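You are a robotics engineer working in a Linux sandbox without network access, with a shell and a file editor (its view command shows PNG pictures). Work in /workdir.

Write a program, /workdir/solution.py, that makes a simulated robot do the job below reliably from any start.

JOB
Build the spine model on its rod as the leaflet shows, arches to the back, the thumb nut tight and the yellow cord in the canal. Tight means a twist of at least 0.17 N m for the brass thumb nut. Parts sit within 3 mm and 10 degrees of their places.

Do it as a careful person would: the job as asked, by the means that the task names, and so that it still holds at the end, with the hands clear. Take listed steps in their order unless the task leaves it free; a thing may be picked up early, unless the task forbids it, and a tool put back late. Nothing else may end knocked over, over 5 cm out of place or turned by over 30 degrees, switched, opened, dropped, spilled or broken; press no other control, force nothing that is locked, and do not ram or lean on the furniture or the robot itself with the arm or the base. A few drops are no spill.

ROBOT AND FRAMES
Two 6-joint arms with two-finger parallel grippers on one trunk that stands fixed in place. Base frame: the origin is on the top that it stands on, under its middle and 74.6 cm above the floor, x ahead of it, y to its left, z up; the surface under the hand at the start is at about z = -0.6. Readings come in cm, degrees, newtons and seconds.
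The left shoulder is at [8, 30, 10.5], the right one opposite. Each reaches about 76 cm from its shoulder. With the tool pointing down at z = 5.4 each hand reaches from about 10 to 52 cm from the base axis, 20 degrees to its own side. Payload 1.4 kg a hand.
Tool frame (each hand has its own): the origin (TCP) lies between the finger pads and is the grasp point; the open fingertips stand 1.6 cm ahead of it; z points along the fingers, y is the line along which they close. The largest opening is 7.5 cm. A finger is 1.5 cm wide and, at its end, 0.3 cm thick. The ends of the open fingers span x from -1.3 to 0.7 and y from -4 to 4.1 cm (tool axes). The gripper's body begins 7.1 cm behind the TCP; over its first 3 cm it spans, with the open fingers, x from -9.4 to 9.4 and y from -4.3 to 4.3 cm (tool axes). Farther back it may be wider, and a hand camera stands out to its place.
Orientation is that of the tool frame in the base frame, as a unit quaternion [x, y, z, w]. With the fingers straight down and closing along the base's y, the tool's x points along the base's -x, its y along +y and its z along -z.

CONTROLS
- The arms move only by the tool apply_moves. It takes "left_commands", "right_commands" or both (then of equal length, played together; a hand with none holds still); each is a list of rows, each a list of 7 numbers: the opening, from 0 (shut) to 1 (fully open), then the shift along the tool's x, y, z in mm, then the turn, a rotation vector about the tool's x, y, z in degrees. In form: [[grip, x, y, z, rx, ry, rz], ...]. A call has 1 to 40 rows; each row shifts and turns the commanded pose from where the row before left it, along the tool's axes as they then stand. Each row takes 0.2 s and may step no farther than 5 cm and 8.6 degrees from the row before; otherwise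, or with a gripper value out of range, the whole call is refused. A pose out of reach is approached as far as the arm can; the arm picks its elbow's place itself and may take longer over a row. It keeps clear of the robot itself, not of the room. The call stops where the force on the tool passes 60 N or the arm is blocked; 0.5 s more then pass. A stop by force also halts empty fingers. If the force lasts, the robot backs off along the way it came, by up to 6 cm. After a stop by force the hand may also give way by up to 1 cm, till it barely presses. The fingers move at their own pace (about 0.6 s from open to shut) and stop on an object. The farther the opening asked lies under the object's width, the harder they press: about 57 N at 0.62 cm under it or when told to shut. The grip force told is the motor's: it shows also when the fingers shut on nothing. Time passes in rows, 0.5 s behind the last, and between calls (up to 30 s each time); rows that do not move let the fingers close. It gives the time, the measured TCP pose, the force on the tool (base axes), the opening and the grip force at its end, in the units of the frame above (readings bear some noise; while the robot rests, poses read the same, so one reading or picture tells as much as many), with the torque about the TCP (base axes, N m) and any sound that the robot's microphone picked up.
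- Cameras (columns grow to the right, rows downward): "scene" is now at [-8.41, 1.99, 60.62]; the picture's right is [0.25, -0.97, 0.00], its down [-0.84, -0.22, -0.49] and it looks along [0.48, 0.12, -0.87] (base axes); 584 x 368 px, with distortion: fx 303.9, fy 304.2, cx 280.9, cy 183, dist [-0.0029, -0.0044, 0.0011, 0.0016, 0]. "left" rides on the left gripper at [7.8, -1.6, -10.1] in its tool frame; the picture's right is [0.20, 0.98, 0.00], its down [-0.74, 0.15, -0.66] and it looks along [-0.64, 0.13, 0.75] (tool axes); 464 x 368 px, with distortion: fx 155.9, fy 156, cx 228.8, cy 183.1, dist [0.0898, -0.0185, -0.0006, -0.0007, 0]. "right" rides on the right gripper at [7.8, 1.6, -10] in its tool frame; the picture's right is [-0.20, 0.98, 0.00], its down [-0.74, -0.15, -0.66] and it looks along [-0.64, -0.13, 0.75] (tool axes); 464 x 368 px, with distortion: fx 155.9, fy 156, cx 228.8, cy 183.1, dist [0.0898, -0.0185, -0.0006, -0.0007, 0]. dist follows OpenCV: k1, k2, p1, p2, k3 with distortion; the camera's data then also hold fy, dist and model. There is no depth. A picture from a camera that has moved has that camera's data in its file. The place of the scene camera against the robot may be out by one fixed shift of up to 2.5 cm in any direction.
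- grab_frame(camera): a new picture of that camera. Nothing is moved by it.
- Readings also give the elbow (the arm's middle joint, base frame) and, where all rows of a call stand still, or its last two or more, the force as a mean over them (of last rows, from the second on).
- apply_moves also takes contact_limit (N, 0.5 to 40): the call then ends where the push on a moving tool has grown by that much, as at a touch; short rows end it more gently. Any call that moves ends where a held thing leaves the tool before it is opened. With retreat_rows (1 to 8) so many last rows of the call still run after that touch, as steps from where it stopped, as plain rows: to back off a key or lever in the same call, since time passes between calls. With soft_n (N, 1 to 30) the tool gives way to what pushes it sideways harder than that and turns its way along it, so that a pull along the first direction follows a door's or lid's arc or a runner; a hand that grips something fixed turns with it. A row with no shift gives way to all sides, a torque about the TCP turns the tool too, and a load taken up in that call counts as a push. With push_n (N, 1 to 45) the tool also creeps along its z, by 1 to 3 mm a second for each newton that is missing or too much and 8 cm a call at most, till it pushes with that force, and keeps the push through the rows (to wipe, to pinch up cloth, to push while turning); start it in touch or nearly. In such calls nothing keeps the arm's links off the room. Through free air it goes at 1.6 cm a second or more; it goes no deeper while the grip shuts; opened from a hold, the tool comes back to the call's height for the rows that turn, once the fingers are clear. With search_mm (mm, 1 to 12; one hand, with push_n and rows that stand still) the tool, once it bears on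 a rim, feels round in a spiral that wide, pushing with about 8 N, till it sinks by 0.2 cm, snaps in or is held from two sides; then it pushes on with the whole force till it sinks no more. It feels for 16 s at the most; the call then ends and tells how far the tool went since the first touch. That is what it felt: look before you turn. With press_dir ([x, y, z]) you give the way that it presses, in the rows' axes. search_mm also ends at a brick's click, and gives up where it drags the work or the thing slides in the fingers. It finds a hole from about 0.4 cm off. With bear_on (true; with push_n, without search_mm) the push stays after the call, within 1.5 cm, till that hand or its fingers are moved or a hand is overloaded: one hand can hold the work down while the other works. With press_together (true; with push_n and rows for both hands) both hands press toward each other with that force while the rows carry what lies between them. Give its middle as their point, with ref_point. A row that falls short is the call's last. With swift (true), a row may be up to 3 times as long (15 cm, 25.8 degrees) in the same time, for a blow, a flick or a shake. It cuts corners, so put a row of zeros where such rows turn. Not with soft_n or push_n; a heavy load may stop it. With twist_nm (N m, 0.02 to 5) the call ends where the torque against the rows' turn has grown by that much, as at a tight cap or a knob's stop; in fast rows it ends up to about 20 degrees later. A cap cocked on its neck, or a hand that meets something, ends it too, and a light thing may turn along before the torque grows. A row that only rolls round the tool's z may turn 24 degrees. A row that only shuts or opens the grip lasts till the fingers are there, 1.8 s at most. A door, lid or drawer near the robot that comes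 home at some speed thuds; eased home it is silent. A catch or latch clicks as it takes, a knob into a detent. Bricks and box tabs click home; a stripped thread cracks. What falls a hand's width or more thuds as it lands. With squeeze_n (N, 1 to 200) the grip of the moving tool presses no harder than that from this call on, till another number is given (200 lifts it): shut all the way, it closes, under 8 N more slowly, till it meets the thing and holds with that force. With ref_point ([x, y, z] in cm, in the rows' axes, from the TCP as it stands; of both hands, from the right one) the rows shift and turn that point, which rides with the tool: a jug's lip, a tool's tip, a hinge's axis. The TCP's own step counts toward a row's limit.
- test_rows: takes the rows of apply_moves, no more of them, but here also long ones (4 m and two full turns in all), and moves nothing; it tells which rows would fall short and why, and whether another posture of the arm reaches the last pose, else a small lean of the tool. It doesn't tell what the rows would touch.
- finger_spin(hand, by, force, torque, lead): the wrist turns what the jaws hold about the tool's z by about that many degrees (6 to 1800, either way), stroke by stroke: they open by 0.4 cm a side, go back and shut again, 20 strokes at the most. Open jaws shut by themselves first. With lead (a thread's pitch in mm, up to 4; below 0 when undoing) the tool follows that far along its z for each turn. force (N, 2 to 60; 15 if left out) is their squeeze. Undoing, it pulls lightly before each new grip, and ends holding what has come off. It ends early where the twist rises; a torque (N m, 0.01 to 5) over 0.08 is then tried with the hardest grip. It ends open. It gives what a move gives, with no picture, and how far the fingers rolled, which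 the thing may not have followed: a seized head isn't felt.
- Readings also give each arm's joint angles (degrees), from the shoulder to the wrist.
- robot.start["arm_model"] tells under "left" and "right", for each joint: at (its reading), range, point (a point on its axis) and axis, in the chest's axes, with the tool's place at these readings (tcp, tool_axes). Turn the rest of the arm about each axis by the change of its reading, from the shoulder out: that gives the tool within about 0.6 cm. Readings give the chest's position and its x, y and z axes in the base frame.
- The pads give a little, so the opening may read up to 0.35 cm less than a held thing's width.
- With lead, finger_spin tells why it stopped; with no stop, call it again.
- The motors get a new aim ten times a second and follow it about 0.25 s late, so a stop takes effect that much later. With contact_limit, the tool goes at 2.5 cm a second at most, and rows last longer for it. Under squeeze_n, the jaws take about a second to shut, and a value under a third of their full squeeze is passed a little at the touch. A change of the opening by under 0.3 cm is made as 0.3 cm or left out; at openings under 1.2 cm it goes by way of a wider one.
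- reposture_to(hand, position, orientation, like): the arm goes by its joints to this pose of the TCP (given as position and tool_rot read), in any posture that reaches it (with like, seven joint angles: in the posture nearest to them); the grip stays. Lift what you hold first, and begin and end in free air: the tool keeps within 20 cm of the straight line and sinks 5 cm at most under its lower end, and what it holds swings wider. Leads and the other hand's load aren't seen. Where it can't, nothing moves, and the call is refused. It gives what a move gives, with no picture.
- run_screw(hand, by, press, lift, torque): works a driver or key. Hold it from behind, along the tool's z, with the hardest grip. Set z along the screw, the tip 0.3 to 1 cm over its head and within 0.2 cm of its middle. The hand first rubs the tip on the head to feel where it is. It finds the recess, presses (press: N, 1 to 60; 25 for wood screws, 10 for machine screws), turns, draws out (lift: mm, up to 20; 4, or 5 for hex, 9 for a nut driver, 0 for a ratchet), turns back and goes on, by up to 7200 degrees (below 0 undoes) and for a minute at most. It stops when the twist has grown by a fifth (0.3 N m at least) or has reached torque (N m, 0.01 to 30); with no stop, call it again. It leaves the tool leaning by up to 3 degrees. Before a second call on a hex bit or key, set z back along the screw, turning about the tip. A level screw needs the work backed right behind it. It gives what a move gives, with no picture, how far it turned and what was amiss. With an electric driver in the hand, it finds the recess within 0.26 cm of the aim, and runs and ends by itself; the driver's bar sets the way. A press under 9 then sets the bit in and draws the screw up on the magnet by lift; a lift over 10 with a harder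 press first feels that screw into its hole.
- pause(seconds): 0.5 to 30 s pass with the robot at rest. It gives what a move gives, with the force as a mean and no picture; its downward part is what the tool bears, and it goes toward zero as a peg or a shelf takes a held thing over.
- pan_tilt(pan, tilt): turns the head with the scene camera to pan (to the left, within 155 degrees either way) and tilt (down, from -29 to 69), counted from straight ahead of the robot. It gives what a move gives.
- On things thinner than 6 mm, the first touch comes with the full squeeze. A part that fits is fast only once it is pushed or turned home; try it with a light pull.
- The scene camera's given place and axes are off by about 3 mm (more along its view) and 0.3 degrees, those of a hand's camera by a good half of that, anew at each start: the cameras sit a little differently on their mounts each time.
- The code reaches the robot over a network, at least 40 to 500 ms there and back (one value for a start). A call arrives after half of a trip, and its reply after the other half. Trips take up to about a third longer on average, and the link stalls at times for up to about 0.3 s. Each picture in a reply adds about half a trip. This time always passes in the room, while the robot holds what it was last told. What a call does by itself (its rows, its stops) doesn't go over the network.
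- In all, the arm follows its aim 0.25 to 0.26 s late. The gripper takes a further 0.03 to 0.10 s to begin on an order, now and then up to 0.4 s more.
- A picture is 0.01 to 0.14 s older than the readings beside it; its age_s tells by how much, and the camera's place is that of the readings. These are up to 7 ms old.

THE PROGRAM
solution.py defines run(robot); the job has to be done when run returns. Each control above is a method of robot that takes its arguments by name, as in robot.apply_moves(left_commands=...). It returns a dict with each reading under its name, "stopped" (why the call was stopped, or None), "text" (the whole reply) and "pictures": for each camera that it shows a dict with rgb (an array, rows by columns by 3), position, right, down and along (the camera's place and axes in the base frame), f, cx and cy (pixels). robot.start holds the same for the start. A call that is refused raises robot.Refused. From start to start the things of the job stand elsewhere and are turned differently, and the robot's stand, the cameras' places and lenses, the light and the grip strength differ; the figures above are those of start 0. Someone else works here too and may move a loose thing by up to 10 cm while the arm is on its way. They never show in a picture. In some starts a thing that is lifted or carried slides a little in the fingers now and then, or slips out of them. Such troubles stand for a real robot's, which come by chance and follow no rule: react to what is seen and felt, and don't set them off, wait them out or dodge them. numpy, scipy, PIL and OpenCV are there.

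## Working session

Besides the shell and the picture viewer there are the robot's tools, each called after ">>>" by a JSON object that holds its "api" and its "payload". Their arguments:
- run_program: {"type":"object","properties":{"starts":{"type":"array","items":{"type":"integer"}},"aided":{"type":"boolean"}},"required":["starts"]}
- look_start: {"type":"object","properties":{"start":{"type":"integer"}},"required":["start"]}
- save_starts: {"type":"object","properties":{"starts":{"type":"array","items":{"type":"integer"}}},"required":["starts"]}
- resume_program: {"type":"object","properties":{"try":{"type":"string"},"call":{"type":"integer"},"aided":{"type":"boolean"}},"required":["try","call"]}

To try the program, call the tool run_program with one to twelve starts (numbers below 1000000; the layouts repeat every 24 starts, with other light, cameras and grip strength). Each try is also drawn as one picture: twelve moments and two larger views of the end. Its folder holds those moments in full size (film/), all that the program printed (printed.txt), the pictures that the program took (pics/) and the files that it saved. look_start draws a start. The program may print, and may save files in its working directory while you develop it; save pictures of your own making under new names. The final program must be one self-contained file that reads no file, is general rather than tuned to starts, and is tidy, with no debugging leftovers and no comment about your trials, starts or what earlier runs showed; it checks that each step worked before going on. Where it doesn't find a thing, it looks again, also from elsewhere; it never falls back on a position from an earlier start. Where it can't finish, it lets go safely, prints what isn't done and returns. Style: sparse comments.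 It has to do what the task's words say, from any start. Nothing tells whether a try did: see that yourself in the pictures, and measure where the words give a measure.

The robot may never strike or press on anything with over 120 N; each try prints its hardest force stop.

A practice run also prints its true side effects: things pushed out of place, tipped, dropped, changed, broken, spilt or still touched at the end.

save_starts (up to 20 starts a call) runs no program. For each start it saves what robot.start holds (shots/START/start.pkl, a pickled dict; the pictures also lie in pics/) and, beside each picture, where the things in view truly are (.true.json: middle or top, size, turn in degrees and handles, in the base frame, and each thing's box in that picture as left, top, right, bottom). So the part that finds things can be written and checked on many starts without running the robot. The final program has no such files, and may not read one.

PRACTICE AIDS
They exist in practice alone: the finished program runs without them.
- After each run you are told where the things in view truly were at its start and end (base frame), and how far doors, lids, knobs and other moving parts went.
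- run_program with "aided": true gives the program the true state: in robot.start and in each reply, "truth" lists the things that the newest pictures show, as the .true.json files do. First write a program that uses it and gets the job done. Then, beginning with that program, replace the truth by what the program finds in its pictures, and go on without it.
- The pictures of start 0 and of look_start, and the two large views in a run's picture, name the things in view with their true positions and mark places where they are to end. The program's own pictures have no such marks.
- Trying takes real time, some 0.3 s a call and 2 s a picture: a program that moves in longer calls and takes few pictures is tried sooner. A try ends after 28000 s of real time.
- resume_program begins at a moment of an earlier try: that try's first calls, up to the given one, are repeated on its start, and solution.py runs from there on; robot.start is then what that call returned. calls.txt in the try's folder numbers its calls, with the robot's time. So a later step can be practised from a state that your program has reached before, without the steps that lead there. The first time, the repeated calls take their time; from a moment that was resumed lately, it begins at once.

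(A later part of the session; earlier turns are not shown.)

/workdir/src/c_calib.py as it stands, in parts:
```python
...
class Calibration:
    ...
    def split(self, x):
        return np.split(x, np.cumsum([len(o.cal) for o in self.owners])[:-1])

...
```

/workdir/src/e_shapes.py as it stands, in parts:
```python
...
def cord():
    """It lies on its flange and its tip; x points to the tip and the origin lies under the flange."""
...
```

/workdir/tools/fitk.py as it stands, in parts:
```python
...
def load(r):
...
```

```bash
cd /workdir && cp sol_v5.py solution.py && for d in runs/071_*; do echo $d; grep -E ' X |Traceback|Trouble' $d/printed.txt | cut -d' ' -f3- | tr -s ' ' | cut -c1-130; done
```

```text
runs/071_start109
real before [ 2.81 0.14 -2.7 ] 2
real after [ 2.86 -0.15 -4.4 ] 4 [1, 1, 1] left
press [ 2.86 -0.15 -4.4 ] 4 [ 2.86 -0.15 -4.4 ] 4 -> [ 2.86 -0.15 -4.4 ] 4 [1, 1, 1]
drop 0 own 3.05 lean -0.2 [ 3.03 0.07 -2.6 ] 1 -> [ 2.84 -0.06 -4.4 ] 3 [1, 1, 1]
drop 1 own 2.63 lean 3.75 [ 2.78 0.34 -2.6 ] 4 -> [ 2.78 -0.27 -4.4 ] 5 [1, 1, 1]
drop 2 own 0.94 lean -4.08 [ 2.93 0.06 -2.5 ] 4 -> [ 2.66 -0.19 -4.4 ] 5 [1, 1, 1]
drop 3 own 1.4 lean -0.18 [ 2.73 0.03 -4.3 ] 4 -> [ 2.9 0.26 -4.4 ] 3 [1, 1, 1]
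press [ 2.7 0.22 -4.3 ] 4 [ 2.8 0.24 -4.3 ] 4 -> [ 2.91 0.16 -4.4 ] 4 [1, 1, 1]
drop 4 own 3.14 lean 2.45 [ 2.94 -0.04 -2.6 ] 2 -> [ 2.78 -0.27 -4.4 ] 5 [1, 1, 1]
drop 5 own 2.6 lean 6.66 [ 2.73 0.03 -2.7 ] 7 -> [ 2.68 0.32 -4.4 ] 4 [1, 1, 1]
drop 0 own 1.26 lean -0.6 [ 3.01 0.17 -2.7 ] 3 -> [ 2.78 -0.27 -4.4 ] 5 [1, 1, 1]
drop 1 own 2.54 lean 3.9 [ 2.81 0.14 -2.6 ] 4 -> [ 2.68 0.32 -4.4 ] 4 [1, 1, 1]
press [ 2.68 0.32 -4.4 ] 4 [ 2.8 0.24 -4.4 ] 4 -> [ 2.78 0.34 -4.4 ] 5 [1, 1, 1]
drop 2 own 1.4 lean -4.13 [ 2.93 0.06 -2.7 ] 5 -> [ 2.78 -0.27 -4.4 ] 5 [1, 1, 1]
drop 3 own 1.94 lean -0.2 [ 2.71 0.13 -4.2 ] 4 -> [ 2.78 0.34 -4.4 ] 5 [1, 1, 1]
drop 4 own 1.95 lean 2.46 [ 2.94 -0.04 -2.7 ] 4 -> [ 2.78 -0.27 -4.4 ] 5 [1, 1, 1]
drop 5 own 1.63 lean 6.08 [ 2.81 0.14 -2.6 ] 7 -> [ 2.68 0.32 -4.4 ] 4 [1, 1, 1]
press [ 2.68 0.32 -4.4 ] 4 [ 2.8 0.24 -4.4 ] 4 -> [ 2.78 0.34 -4.4 ] 5 [1, 1, 1]
drop 0 own 2.24 lean -0.46 [ 2.94 -0.04 -2.8 ] 4 -> [ 2.78 -0.27 -4.4 ] 5 [1, 1, 1]
drop 1 own 2.52 lean 3.75 [ 2.84 -0.06 -2.9 ] 3 -> [ 2.84 -0.06 -4.4 ] 3 [1, 1, 1]
drop 2 own 2.93 lean -4.41 [ 2.86 -0.15 -2.8 ] 5 -> [ 2.84 -0.06 -4.4 ] 4 [1, 1, 1]
drop 3 own 2.56 lean -0.11 [ 2.61 0.11 -4.2 ] 3 -> [ 2.78 0.34 -4.4 ] 5 [1, 1, 1]
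press [ 2.78 0.34 -4.4 ] 5 [ 2.9 0.26 -4.4 ] 5 -> [ 2.88 0.35 -4.4 ] 5 [1, 1, 1]
drop 4 own 2.69 lean 2.64 [ 2.94 -0.04 -2.8 ] 3 -> [ 2.83 0.04 -4.4 ] 4 [1, 1, 1]
drop 5 own 2.5 lean 6.63 [ 2.76 -0.17 -2.7 ] 8 -> [ 2.78 -0.27 -4.4 ] 5 [1, 1, 1]
drop 0 own 0.83 lean -0.25 [ 2.93 0.06 -2.7 ] 2 -> [ 2.93 0.06 -4.4 ] 3 [1, 1, 1]
drop 1 own 1.82 lean 3.71 [ 2.94 -0.04 -2.6 ] 3 -> [ 2.78 -0.27 -4.4 ] 5 [1, 1, 1]
runs/071_start221
orange sticks on the rod
real before [ 2.77 0.21 -3.1 ] 1
real after [ 2.88 0.13 -4.4 ] 3 [-2, -2, -2] left
press [ 2.88 0.13 -4.3 ] 4 [ 2.88 0.13 -4.4 ] 4 -> [ 2.88 0.13 -4.4 ] 3 [-2, -2, -2]
drop 0 own 1.83 lean -0.16 [ 3. -0.06 -2.6 ] 3 -> [ 2.74 -0.39 -4.4 ] 6 [-2, -2, -2]
drop 1 own 2.72 lean 3.8 [ 2.89 0.03 -2.6 ] 6 -> [ 2.64 -0.41 -4.4 ] 5 [-2, -2, -2]
drop 2 own 1.79 lean -3.81 [ 2.88 0.13 -2.6 ] 7 -> [ 2.88 0.13 -4.4 ] 3 [-2, -2, -2]
drop 3 own -0.23 lean 0.55 [ 2.6 -0.01 -4.3 ] 2 -> [ 2.74 -0.39 -4.4 ] 6 [-2, -2, -2]
press [ 2.84 -0.38 -4.3 ] 6 [ 2.84 -0.38 -4.4 ] 6 -> [ 2.74 -0.39 -4.4 ] 6 [-2, -2, -2]
drop 4 own 1.87 lean 2.7 [ 3. -0.06 -2.7 ] 5 -> [ 2.88 0.13 -4.4 ] 4 [-2, -2, -2]
drop 5 own 2.46 lean 6.28 [ 2.71 -0.1 -2.7 ] 7 -> [ 2.74 -0.39 -4.4 ] 6 [-2, -2, -2]
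drop 0 own 1.59 lean 0.17 [ 2.99 0.04 -2.6 ] 4 -> [ 2.89 0.03 -4.4 ] 3 [-2, -2, -2]
drop 1 own 2.17 lean 3.97 [ 2.89 0.03 -2.7 ] 3 -> [ 2.78 0.11 -4.4 ] 3 [-2, -2, -2]
press [ 2.78 0.11 -4.3 ] 2 [ 3. -0.06 -4.3 ] 3 -> [ 2.92 -0.17 -4.4 ] 3 [-2, -2, -2]
drop 2 own 1.72 lean -4.08 [ 2.87 0.23 -2.7 ] 5 -> [ 2.88 0.13 -4.4 ] 4 [-2, -2, -2]
drop 3 own 3.01 lean -0.14 [ 2.78 0.11 -4.3 ] 2 -> [ 2.88 0.13 -4.4 ] 3 [-2, -2, -2]
drop 4 own 0.69 lean 3.22 [ 2.91 -0.07 -2.8 ] 4 -> [ 2.92 -0.17 -4.4 ] 4 [-2, -2, -1]
drop 5 own 2.48 lean 6.54 [ 2.79 0.02 -2.7 ] 7 -> [ 2.67 0.2 -4.4 ] 3 [-2, -2, -1]
press [ 2.68 0.1 -4.3 ] 2 [ 2.89 0.03 -4.4 ] 3 -> [ 2.89 0.03 -4.4 ] 3 [-2, -2, -1]
drop 0 own 2.17 lean -0.16 [ 2.92 -0.17 -2.7 ] 2 -> [ 2.64 -0.41 -4.4 ] 5 [-2, -2, -1]
drop 1 own 1.3 lean 3.81 [ 2.89 0.03 -2.7 ] 6 -> [ 2.68 0.1 -4.4 ] 2 [-2, -2, -1]
drop 2 own -0.27 lean -4.15 [ 2.92 -0.17 -2.7 ] 5 -> [ 2.74 -0.39 -4.4 ] 5 [-2, -2, -1]
drop 3 own 1.55 lean 1.61 [ 2.38 0.07 -4. ] 6 -> [ 2.78 0.11 -4.4 ] 4 [-1, -1, -1]
press [ 2.77 0.21 -4.3 ] 3 [ 2.89 0.03 -4.3 ] 5 -> [ 2.89 0.03 -4.4 ] 3 [-1, -1, -1]
drop 4 own 2.71 lean 2.47 [ 3. -0.06 -2.8 ] 3 -> [ 2.74 -0.39 -4.4 ] 6 [-1, -1, -1]
drop 5 own 2.66 lean 6.72 [ 2.87 0.23 -2.8 ] 8 -> [ 2.67 0.2 -4.4 ] 2 [-1, -1, -1]
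drop 0 own 0.48 lean -0.07 [ 2.99 0.04 -2.6 ] 2 -> [ 2.74 -0.39 -4.4 ] 6 [-1, -1, -1]
drop 1 own 2.16 lean 3.74 [ 2.89 0.03 -2.7 ] 6 -> [ 2.78 0.11 -4.4 ] 4 [-1, -1, -1]
press [ 2.79 0.02 -4.3 ] 3 [ 2.91 -0.07 -4.4 ] 4 -> [ 2.91 -0.07 -4.4 ] 3 [-1, -1, -1]
drop 2 own 1.82 lean -4.06 [ 2.89 0.03 -2.6 ] 4 -> [ 2.83 -0.28 -4.4 ] 5 [-1, -1, -1]
drop 3 own 2.75 lean 0.32 [ 2.79 0.02 -4.2 ] 6 -> [ 2.88 0.13 -4.3 ] 3 [-1, -1, -1]
drop 4 own 2.49 lean 2.95 [ 2.89 0.03 -2.7 ] 3 -> [ 2.93 -0.27 -4.4 ] 5 [-1, -1, -1]
drop 5 own 1.68 lean 6.75 [ 2.78 0.11 -2.9 ] 8 -> [ 2.67 0.2 -4.4 ] 3 [-1, -1, -1]
runs/071_start222
real before [ 2.64 -0.02 -3. ] 2
real after [ 2.78 -0.2 -4.4 ] 5 [2, 1, 2] left
press [ 2.68 -0.21 -4.4 ] 4 [ 2.89 -0.28 -4.4 ] 5 -> [ 2.78 -0.2 -4.4 ] 5 [2, 1, 2]
drop 0 own 0.95 lean 0.11 [ 2.94 0.04 -2.6 ] 3 -> [ 2.89 0.33 -4.4 ] 4 [2, 1, 2]
drop 1 own 1.93 lean 4.13 [ 2.96 -0.06 -2.8 ] 5 -> [ 2.78 -0.2 -4.4 ] 5 [2, 1, 2]
drop 2 own 1.68 lean -4.36 [ 2.96 -0.06 -2.8 ] 6 -> [ 3.02 0.15 -4.4 ] 3 [2, 1, 2]
drop 3 own 2.16 lean -0.1 [ 2.68 -0.21 -4.3 ] 2 -> [ 2.78 -0.2 -4.4 ] 5 [2, 1, 2]
press [ 2.68 -0.21 -4.4 ] 4 [ 2.78 -0.2 -4.4 ] 5 -> [ 2.78 -0.2 -4.4 ] 5 [2, 1, 2]
drop 4 own 1.75 lean 2.69 [ 2.92 0.13 -2.8 ] 3 -> [ 2.89 0.33 -4.4 ] 4 [2, 1, 2]
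drop 5 own 2.24 lean 6.55 [ 2.84 0.02 -2.8 ] 6 -> [ 2.78 -0.2 -4.4 ] 5 [2, 1, 2]
drop 0 own 0.65 lean -0.19 [ 3.05 -0.05 -2.8 ] 2 -> [ 3.04 0.05 -4.4 ] 3 [2, 1, 2]
drop 1 own 3.06 lean 3.82 [ 2.94 0.04 -2.8 ] 3 -> [ 2.86 -0.08 -4.4 ] 4 [2, 1, 2]
press [ 2.72 0.1 -4.3 ] 1 [ 2.92 0.13 -4.4 ] 3 -> [ 2.94 0.04 -4.4 ] 3 [2, 1, 2]
drop 2 own 1.69 lean -4.41 [ 2.96 -0.06 -2.8 ] 4 -> [ 2.94 0.04 -4.4 ] 3 [2, 1, 2]
drop 3 own 2.26 lean -0.25 [ 2.82 0.12 -4.3 ] 2 -> [ 3.04 0.05 -4.4 ] 3 [2, 1, 2]
drop 4 own 2.65 lean 2.99 [ 3.04 0.05 -2.7 ] 3 -> [ 2.94 0.04 -4.4 ] 4 [2, 1, 2]
drop 5 own 2.95 lean 6.47 [ 2.78 -0.2 -2.9 ] 6 -> [ 2.27 -0.18 -4.1 ] 6 [2, 1, 2]
press [ 2.79 0.31 -4.4 ] 3 [ 3. 0.25 -4.4 ] 4 -> [ 2.92 0.13 -4.4 ] 2 [2, 1, 2]
drop 0 own 2.44 lean -0.34 [ 3.04 0.05 -2.7 ] 1 -> [ 2.86 -0.08 -4.4 ] 4 [2, 1, 2]
drop 1 own 2.52 lean 3.67 [ 2.94 0.04 -2.7 ] 4 -> [ 2.96 -0.06 -4.4 ] 4 [2, 1, 2]
drop 2 own 3.0 lean -4.24 [ 2.87 -0.18 -2.7 ] 4 -> [ 2.78 -0.2 -4.4 ] 6 [2, 1, 2]
drop 3 own 2.45 lean 0.5 [ 2.72 0.1 -4.3 ] 3 -> [ 2.69 0.3 -4.4 ] 3 [2, 1, 2]
press [ 2.69 0.3 -4.3 ] 3 [ 2.81 0.22 -4.4 ] 4 -> [ 2.79 0.31 -4.4 ] 3 [2, 1, 2]
drop 4 own 1.5 lean 2.57 [ 2.94 0.04 -2.7 ] 3 -> [ 2.87 -0.18 -4.4 ] 6 [2, 1, 2]
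drop 5 own -0.03 lean 6.48 [ 2.76 -0.1 -2.7 ] 6 -> [ 2.25 -0.09 -4.1 ] 5 [2, 1, 2]
drop 0 own -4.29 lean -0.37 [ 2.86 -0.08 -2.8 ] 1 -> [ 2.78 -0.2 -4.4 ] 5 [2, 1, 2]
drop 1 own 1.91 lean 3.82 [ 3.02 0.15 -2.7 ] 4 -> [ 2.89 0.33 -4.4 ] 4 [2, 1, 2]
press [ 2.9 0.23 -4.3 ] 4 [ 2.9 0.23 -4.4 ] 4 -> [ 2.9 0.23 -4.4 ] 3 [2, 1, 2]
drop 2 own 2.09 lean -4.39 [ 2.96 -0.06 -2.8 ] 5 -> [ 2.78 -0.2 -4.4 ] 5 [2, 1, 2]
drop 3 own 1.43 lean -0.26 [ 2.64 -0.02 -4.3 ] 4 -> [ 2.94 0.04 -4.4 ] 3 [2, 1, 2]
drop 4 own 2.56 lean 3.05 [ 3.02 0.15 -2.6 ] 3 -> [ 3.04 0.05 -4.4 ] 3 [2, 1, 2]
drop 5 own 3.07 lean 6.46 [ 2.76 -0.1 -2.7 ] 6 -> [ 2.27 -0.18 -4.1 ] 6 [2, 1, 2]
runs/071_start234
real before [ 2.68 -0.11 -3. ] 1
real after [ 2.78 -0. -4.4 ] 2 [-1, 0, -3] right
press [ 2.78 -0. -4.4 ] 2 [ 2.88 0. -4.4 ] 4 -> [ 2.98 0.01 -4.4 ] 3 [-1, 0, -3]
drop 0 own 1.83 lean -0.39 [ 2.98 -0.09 -2.7 ] 0 -> [ 2.98 0.01 -4.4 ] 3 [-1, 0, -3]
drop 1 own 1.97 lean 3.81 [ 2.89 -0.2 -2.7 ] 3 -> [ 2.8 -0.4 -4.4] 4 [-1, 0, -3]
drop 2 own 1.5 lean -4.45 [ 2.89 -0.2 -2.7 ] 5 -> [ 2.89 -0.2 -4.4 ] 2 [-1, 0, -3]
drop 3 own 2.11 lean -0.23 [ 2.77 0.1 -4.3 ] 2 -> [ 2.87 0.2 -4.4 ] 4 [-1, 0, -3]
press [ 2.77 0.1 -4.4 ] 3 [ 2.87 0.2 -4.4 ] 5 -> [ 2.87 0.2 -4.4 ] 4 [-1, 0, -3]
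drop 4 own 1.85 lean 2.74 [ 2.98 0.01 -2.7 ] 2 -> [ 2.87 0.2 -4.4 ] 5 [-1, 0, -3]
drop 5 own 1.04 lean 6.76 [ 2.79 -0.2 -2.7 ] 6 -> [ 2.69 -0.31 -4.4 ] 4 [-1, 0, -3]
drop 0 own 1.56 lean -0.72 [ 2.97 0.21 -2.7 ] 4 -> [ 2.67 0.19 -4.4 ] 4 [0, 0, -3]
drop 1 own 1.3 lean 3.58 [ 2.99 -0.19 -2.7 ] 3 -> [ 2.8 -0.4 -4.4] 4 [0, 0, -3]
press [ 2.8 -0.4 -4.4] 4 [ 2.89 -0.3 -4.4 ] 4 -> [ 2.89 -0.3 -4.4 ] 4 [0, 0, -3]
drop 2 own 1.63 lean -4.4 [ 2.98 0.01 -2.8 ] 6 -> [ 2.78 -0. -4.4 ] 2 [0, 0, -3]
drop 3 own 1.12 lean -0.31 [ 2.38 -0.03 -4.2 ] 6 -> [ 2.77 0.2 -4.4 ] 4 [0, 0, -3]
drop 4 own -0.01 lean 2.88 [ 2.89 -0.2 -2.6 ] 3 -> [ 2.89 -0.3 -4.4 ] 4 [0, 0, -3]
drop 5 own 1.82 lean 6.66 [ 2.88 0. -2.7 ] 5 -> [ 2.67 0.19 -4.4 ] 4 [0, 0, -3]
press [ 2.77 0.1 -4.4 ] 3 [ 2.87 0.2 -4.4 ] 5 -> [ 2.77 0.2 -4.4 ] 5 [0, 0, -3]
drop 0 own 2.5 lean -0.44 [ 2.88 0. -2.7 ] 2 -> [ 2.77 0.2 -4.4 ] 5 [0, 0, -3]
drop 1 own 1.52 lean 3.97 [ 2.77 0.2 -2.7 ] 4 -> [ 2.67 0.19 -4.4 ] 4 [0, 0, -3]
drop 2 own 1.31 lean -4.44 [ 2.78 -0. -2.6 ] 5 -> [ 2.98 -0.09 -4.4 ] 3 [0, 0, -3]
drop 3 own 1.96 lean -0.18 [ 2.48 -0.02 -4.1 ] 4 -> [ 2.67 0.19 -4.4 ] 4 [0, 0, -3]
press [ 2.67 0.19 -4.4 ] 3 [ 2.77 0.2 -4.4 ] 4 -> [ 2.87 0.2 -4.4 ] 3 [0, 0, -3]
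drop 4 own 2.09 lean 2.68 [ 2.98 -0.09 -2.7 ] 2 -> [ 2.99 -0.19 -4.4 ] 3 [0, 0, -3]
drop 5 own 2.26 lean 6.49 [ 2.77 0.1 -2.6 ] 6 -> [ 2.67 0.19 -4.4 ] 4 [0, 0, -3]
drop 0 own 0.91 lean -0.45 [ 2.97 0.11 -2.8 ] 2 -> [ 2.97 0.11 -4.4 ] 3 [0, 0, -3]
drop 1 own 2.11 lean 3.62 [ 2.88 -0.1 -2.7 ] 3 -> [ 2.79 -0.3 -4.4 ] 4 [0, 0, -3]
press [ 2.79 -0.3 -4.4 ] 4 [ 2.89 -0.2 -4.4 ] 4 -> [ 2.89 -0.2 -4.4 ] 3 [0, 0, -3]
drop 2 own 1.74 lean -4.13 [ 2.88 0. -2.7 ] 5 -> [ 2.87 0.2 -4.4 ] 5 [0, 0, -3]
drop 3 own 2.99 lean 0.11 [ 2.38 -0.13 -4.2 ] 7 -> [ 2.69 -0.31 -4.4 ] 4 [0, 0, -3]
drop 4 own 1.67 lean 2.65 [ 2.98 -0.09 -2.7 ] 3 -> [ 2.88 0. -4.4 ] 2 [0, 0, -3]
drop 5 own 2.17 lean 6.58 [ 2.78 -0. -2.8 ] 6 -> [ 2.78 -0. -4.4 ] 2 [0, 0, -3]
runs/071_start366
real before [ 2.7 0.11 -3.1 ] 2
real after [ 2.79 0.22 -4.4 ] 2 [1, 1, 1] left
press [ 2.8 0.12 -4.3 ] 2 [ 2.9 0.13 -4.4 ] 3 -> [ 2.92 -0.07 -4.4 ] 3 [1, 1, 1]
drop 0 own 2.15 lean -0.36 [ 3.02 -0.06 -2.9 ] 1 -> [ 2.73 -0.19 -4.4 ] 5 [1, 1, 1]
drop 1 own 1.46 lean 3.72 [ 2.9 0.13 -2.6 ] 4 -> [ 2.68 0.31 -4.4 ] 4 [1, 1, 1]
drop 2 own 0.41 lean -3.94 [ 3.02 -0.06 -2.5 ] 4 -> [ 2.93 -0.17 -4.4 ] 5 [1, 1, 1]
drop 3 own 2.39 lean 0.18 [ 2.88 0.33 -4.3 ] 2 -> [ 2.88 0.33 -4.4 ] 4 [1, 1, 1]
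press [ 2.88 0.33 -4.4 ] 4 [ 3. 0.14 -4.4 ] 4 -> [ 2.99 0.24 -4.4 ] 3 [1, 1, 1]
drop 4 own 1.83 lean 2.64 [ 3.02 -0.06 -2.6 ] 2 -> [ 2.84 -0.28 -4.4 ] 5 [1, 1, 1]
drop 5 own 1.97 lean 6.94 [ 2.9 0.13 -2.7 ] 6 -> [ 2.68 0.31 -4.4 ] 3 [1, 1, 1]
drop 0 own 1.13 lean -0.25 [ 2.9 0.13 -2.8 ] 2 -> [ 3.01 0.04 -4.4 ] 3 [1, 1, 1]
drop 1 own 3.11 lean 4.09 [ 2.9 0.13 -2.6 ] 3 -> [ 2.88 0.33 -4.4 ] 5 [1, 1, 1]
press [ 2.89 0.23 -4.3 ] 4 [ 3. 0.14 -4.4 ] 4 -> [ 2.89 0.23 -4.4 ] 3 [1, 1, 1]
drop 2 own 1.9 lean -4.07 [ 3.01 0.04 -2.8 ] 4 -> [ 2.91 0.03 -4.4 ] 3 [1, 1, 1]
drop 3 own 3.21 lean 0.2 [ 2.7 0.11 -4.3 ] 4 -> [ 2.99 0.24 -4.4 ] 3 [1, 1, 1]
drop 4 own 2.74 lean 2.89 [ 3. 0.14 -2.7 ] 3 -> [ 3.02 -0.06 -4.4 ] 4 [1, 1, 1]
drop 5 own 2.58 lean 7.05 [ 2.79 0.22 -2.7 ] 6 -> [ 2.78 0.32 -4.4 ] 4 [1, 1, 1]
press [ 2.79 0.22 -4.4 ] 3 [ 3. 0.14 -4.4 ] 4 -> [ 3.02 -0.06 -4.4 ] 4 [1, 1, 1]
drop 0 own 1.82 lean -0.21 [ 2.99 0.24 -2.7 ] 0 -> [ 2.89 0.23 -4.4 ] 3 [1, 1, 1]
drop 1 own 2.85 lean 3.81 [ 2.92 -0.07 -2.7 ] 4 -> [ 2.84 -0.28 -4.4 ] 5 [1, 1, 1]
drop 2 own 1.7 lean -4.23 [ 2.9 0.13 -2.8 ] 4 -> [ 2.84 -0.28 -4.4 ] 6 [1, 1, 1]
drop 3 own 0.55 lean -0.16 [ 2.59 0.2 -4.3 ] 3 -> [ 2.78 0.32 -4.4 ] 4 [1, 1, 1]
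press [ 2.79 0.22 -4.4 ] 3 [ 3.01 0.04 -4.4 ] 4 -> [ 2.9 0.13 -4.4 ] 3 [1, 1, 1]
drop 4 own 1.57 lean 2.42 [ 3.02 -0.06 -2.6 ] 3 -> [ 2.84 -0.28 -4.4 ] 5 [1, 1, 1]
drop 5 own 2.38 lean 7.07 [ 2.8 0.12 -2.7 ] 7 -> [ 2.78 0.32 -4.4 ] 3 [1, 1, 1]
drop 0 own 2.32 lean -0.68 [ 2.91 0.03 -2.6 ] 2 -> [ 2.73 -0.19 -4.4 ] 5 [1, 1, 1]
drop 1 own 1.62 lean 4.15 [ 3.01 0.04 -2.7 ] 4 -> [ 2.92 -0.07 -4.4 ] 4 [1, 1, 1]
press [ 3.02 -0.06 -4.4 ] 4 [ 3.02 -0.06 -4.4 ] 4 -> [ 2.91 0.03 -4.4 ] 3 [1, 1, 1]
drop 2 own 3.28 lean -4.27 [ 2.91 0.03 -2.6 ] 5 -> [ 2.73 -0.19 -4.4 ] 5 [1, 1, 1]
drop 3 own 0.9 lean -0.34 [ 2.71 0.01 -4.2 ] 4 -> [ 2.92 -0.07 -4.4 ] 5 [1, 1, 1]
drop 4 own 2.74 lean 2.89 [ 3.11 0.05 -2.6 ] 3 -> [ 3.02 -0.06 -4.4 ] 3 [1, 1, 1]
drop 5 own 1.67 lean 6.52 [ 2.73 -0.19 -2.7 ] 7 -> [ 2.73 -0.19 -4.4 ] 5 [1, 1, 1]
runs/071_start374
fingers missed the disc
real before [ 2.77 -0.24 -2.7 ] 2
real after [ 2.87 -0.25 -4.4 ] 3 [-3, -2, -4] right
press [ 2.87 -0.25 -4.4 ] 3 [ 2.98 -0.16 -4.4 ] 3 -> [ 2.98 -0.16 -4.4 ] 3 [-3, -2, -4]
drop 0 own 3.48 lean -0.9 [ 2.9 0.05 -2.8 ] 2 -> [ 2.72 0.17 -4.4 ] 4 [-3, -2, -4]
drop 1 own 1.76 lean 3.03 [ 2.91 0.15 -2.8 ] 4 -> [ 2.91 0.15 -4.4 ] 5 [-3, -2, -4]
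drop 2 own 2.12 lean -4.68 [ 2.77 -0.24 -2.6 ] 5 -> [ 2.84 -0.45 -4.4 ] 5 [-2, -2, -4]
drop 3 own 3.55 lean 0.06 [ 2.78 -0.14 -4.2 ] 5 -> [ 2.72 0.17 -4.4 ] 4 [-2, -2, -4]
press [ 2.72 0.17 -4.4 ] 2 [ 2.82 0.16 -4.4 ] 3 -> [ 2.82 0.16 -4.4 ] 4 [-2, -2, -4]
drop 4 own 0.99 lean 2.44 [ 2.99 -0.06 -2.7 ] 3 -> [ 2.97 -0.26 -4.4 ] 4 [-2, -2, -4]
drop 5 own 1.4 lean 6.68 [ 2.8 0.06 -2.8 ] 8 -> [ 2.72 0.17 -4.4 ] 4 [-2, -2, -4]
drop 0 own 0.16 lean -0.61 [ 2.99 -0.06 -2.7 ] 1 -> [ 2.84 -0.45 -4.4 ] 5 [-2, -2, -4]
drop 1 own 2.18 lean 3.69 [ 2.82 0.16 -2.8 ] 6 -> [ 2.72 0.17 -4.4 ] 4 [-2, -2, -4]
press [ 2.72 0.17 -4.4 ] 3 [ 2.82 0.16 -4.4 ] 4 -> [ 2.72 0.17 -4.4 ] 4 [-2, -2, -4]
drop 2 own 0.66 lean -4.28 [ 2.88 -0.15 -2.7 ] 5 -> [ 2.85 -0.35 -4.4 ] 4 [-2, -2, -4]
drop 3 own 2.67 lean -0.25 [ 2.79 -0.04 -4.2 ] 2 -> [ 2.82 0.16 -4.4 ] 4 [-2, -2, -4]
drop 4 own 2.5 lean 2.28 [ 2.91 0.15 -2.8 ] 3 -> [ 2.91 0.15 -4.4 ] 5 [-2, -2, -4]
drop 5 own 3.71 lean 7.07 [ 2.79 -0.04 -2.7 ] 7 -> [ 2.74 -0.44 -4.4 ] 4 [-2, -2, -4]
press [ 2.75 -0.34 -4.4 ] 4 [ 2.97 -0.26 -4.4 ] 4 -> [ 2.97 -0.26 -4.4 ] 3 [-2, -2, -4]
drop 0 own 1.95 lean -0.45 [ 2.91 0.15 -2.7 ] 2 -> [ 2.82 0.16 -4.4 ] 5 [-2, -2, -4]
drop 1 own -0.49 lean 3.75 [ 2.82 0.16 -2.8 ] 4 -> [ 2.82 0.16 -4.4 ] 4 [-2, -2, -4]
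drop 2 own 1.79 lean -4.37 [ 2.91 0.15 -2.7 ] 5 -> [ 2.98 -0.16 -4.4 ] 3 [-2, -2, -4]
drop 3 own 1.84 lean -0.31 [ 2.75 -0.34 -4.3 ] 3 -> [ 2.97 -0.26 -4.4 ] 4 [-2, -2, -4]
press [ 2.95 -0.36 -4.4 ] 4 [ 2.87 -0.25 -4.4 ] 5 -> [ 2.97 -0.26 -4.4 ] 4 [-2, -2, -4]
drop 4 own 1.51 lean 2.23 [ 3. 0.03 -2.7 ] 4 -> [ 2.72 0.17 -4.4 ] 4 [-2, -2, -4]
drop 5 own 1.06 lean 6.83 [ 2.77 -0.24 -2.7 ] 8 -> [ 2.74 -0.44 -4.4 ] 5 [-2, -2, -3]
drop 0 own 2.05 lean -0.44 [ 3.09 -0.08 -2.7 ] 4 -> [ 2.72 0.17 -4.4 ] 4 [-2, -2, -4]
drop 1 own 1.91 lean 3.44 [ 2.89 -0.05 -2.7 ] 4 -> [ 2.78 -0.14 -4.4 ] 1 [-2, -2, -3]
press [ 2.87 -0.25 -4.3 ] 2 [ 2.97 -0.26 -4.4 ] 3 -> [ 2.97 -0.26 -4.4 ] 3 [-2, -2, -3]
drop 2 own 2.39 lean -4.58 [ 2.98 -0.16 -2.6 ] 5 -> [ 2.74 -0.44 -4.4 ] 4 [-2, -2, -3]
drop 3 own 1.46 lean 1.67 [ 2.37 -0.19 -4.2 ] 7 -> [ 2.72 0.17 -4.4 ] 4 [-2, -2, -3]
drop 4 own 1.47 lean 2.33 [ 3. 0.03 -2.8 ] 4 -> [ 2.97 -0.26 -4.4 ] 3 [-2, -2, -3]
drop 5 own 1.75 lean 6.46 [ 2.82 0.16 -2.8 ] 7 -> [ 2.72 0.17 -4.4 ] 4 [-2, -2, -3]
```

```bash
cd /workdir && cat > /tmp/s.py <<'E'
import re,glob,numpy as np,pickle
np.set_printoptions(precision=2,suppress=True)
R={};V=lambda s:np.array(s.replace(',',' ').split(),float)
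for f in glob.glob('runs/071_*/printed.txt'):
    last=None
    for l in open(f):
        if ' X ' not in l or 'before' in l:continue
        a=[V(s) for s in re.findall(r'\[([^\]]*)\]',l)];end=a[-2];k=l.split()[2]
        if k=='drop':k+=l.split()[3]
        if k=='press':R.setdefault('unpressed',[]).append([*last[:2],a[-1].mean()])
        R.setdefault(k,[]).append([*end[:2],a[-1].mean()]);last=end
R['earlier real']=[[r['x'],r['y'],r['tw'][3:].mean()] for r in pickle.load(open('v/cord.pkl','rb')) if r['z']<-4]
for k,v in sorted(R.items()):
    v=np.array(v);d=np.hypot(v[:,0]-2.8,v[:,1]);d7=np.hypot(v[:,0]-2.7,v[:,1]);yc=abs(v[:,1]-.049*v[:,2])
    print(f'{k:13}n {len(v):3} x {v[:,0].mean():.2f} |y-canal| {yc.mean():.2f} dist {d.mean():.2f} >3mm {np.mean(d>.305):.2f} >3.3 {np.mean(d>.33):.2f}  (2.7: {np.mean(d7>.305):.2f})')
E
python3 /tmp/s.py
```

```text
drop0        n  24 x 2.82 |y-canal| 0.22 dist 0.23 >3mm 0.21 >3.3 0.21  (2.7: 0.29)
drop1        n  24 x 2.79 |y-canal| 0.24 dist 0.24 >3mm 0.29 >3.3 0.29  (2.7: 0.38)
drop2        n  23 x 2.85 |y-canal| 0.20 dist 0.23 >3mm 0.17 >3.3 0.17  (2.7: 0.35)
drop3        n  23 x 2.83 |y-canal| 0.22 dist 0.24 >3mm 0.39 >3.3 0.17  (2.7: 0.43)
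drop4        n  23 x 2.89 |y-canal| 0.20 dist 0.24 >3mm 0.22 >3.3 0.09  (2.7: 0.52)
drop5        n  23 x 2.66 |y-canal| 0.26 dist 0.31 >3mm 0.52 >3.3 0.39  (2.7: 0.52)
earlier real n  56 x 2.80 |y-canal| 0.22 dist 0.21 >3mm 0.18 >3.3 0.12  (2.7: 0.23)
press        n  35 x 2.88 |y-canal| 0.17 dist 0.22 >3mm 0.29 >3.3 0.11  (2.7: 0.34)
real         n   6 x 2.83 |y-canal| 0.17 dist 0.17 >3mm 0.00 >3.3 0.00  (2.7: 0.00)
unpressed    n  35 x 2.78 |y-canal| 0.23 dist 0.25 >3mm 0.40 >3.3 0.29  (2.7: 0.43)
```

```bash
cd /workdir && cmp solution.py sol_v5.py && echo clean && python3 - <<'E'
import cv2,glob,numpy as np
ims=[]
for f in sorted(glob.glob('runs/068_*/film.png')):
    i=cv2.imread(f)[610:820,0:640].copy();cv2.putText(i,f[14:17],(4,204),0,.7,(0,0,255),2);ims.append(cv2.resize(i,None,fx=1.25,fy=1.25,interpolation=cv2.INTER_CUBIC))
for n,k in(('a',0),('b',6)):cv2.imwrite(f'v/{n}.png',np.vstack([np.hstack(ims[j:j+2]) for j in range(k,k+6,2)]))
E
```

```text
clean
```

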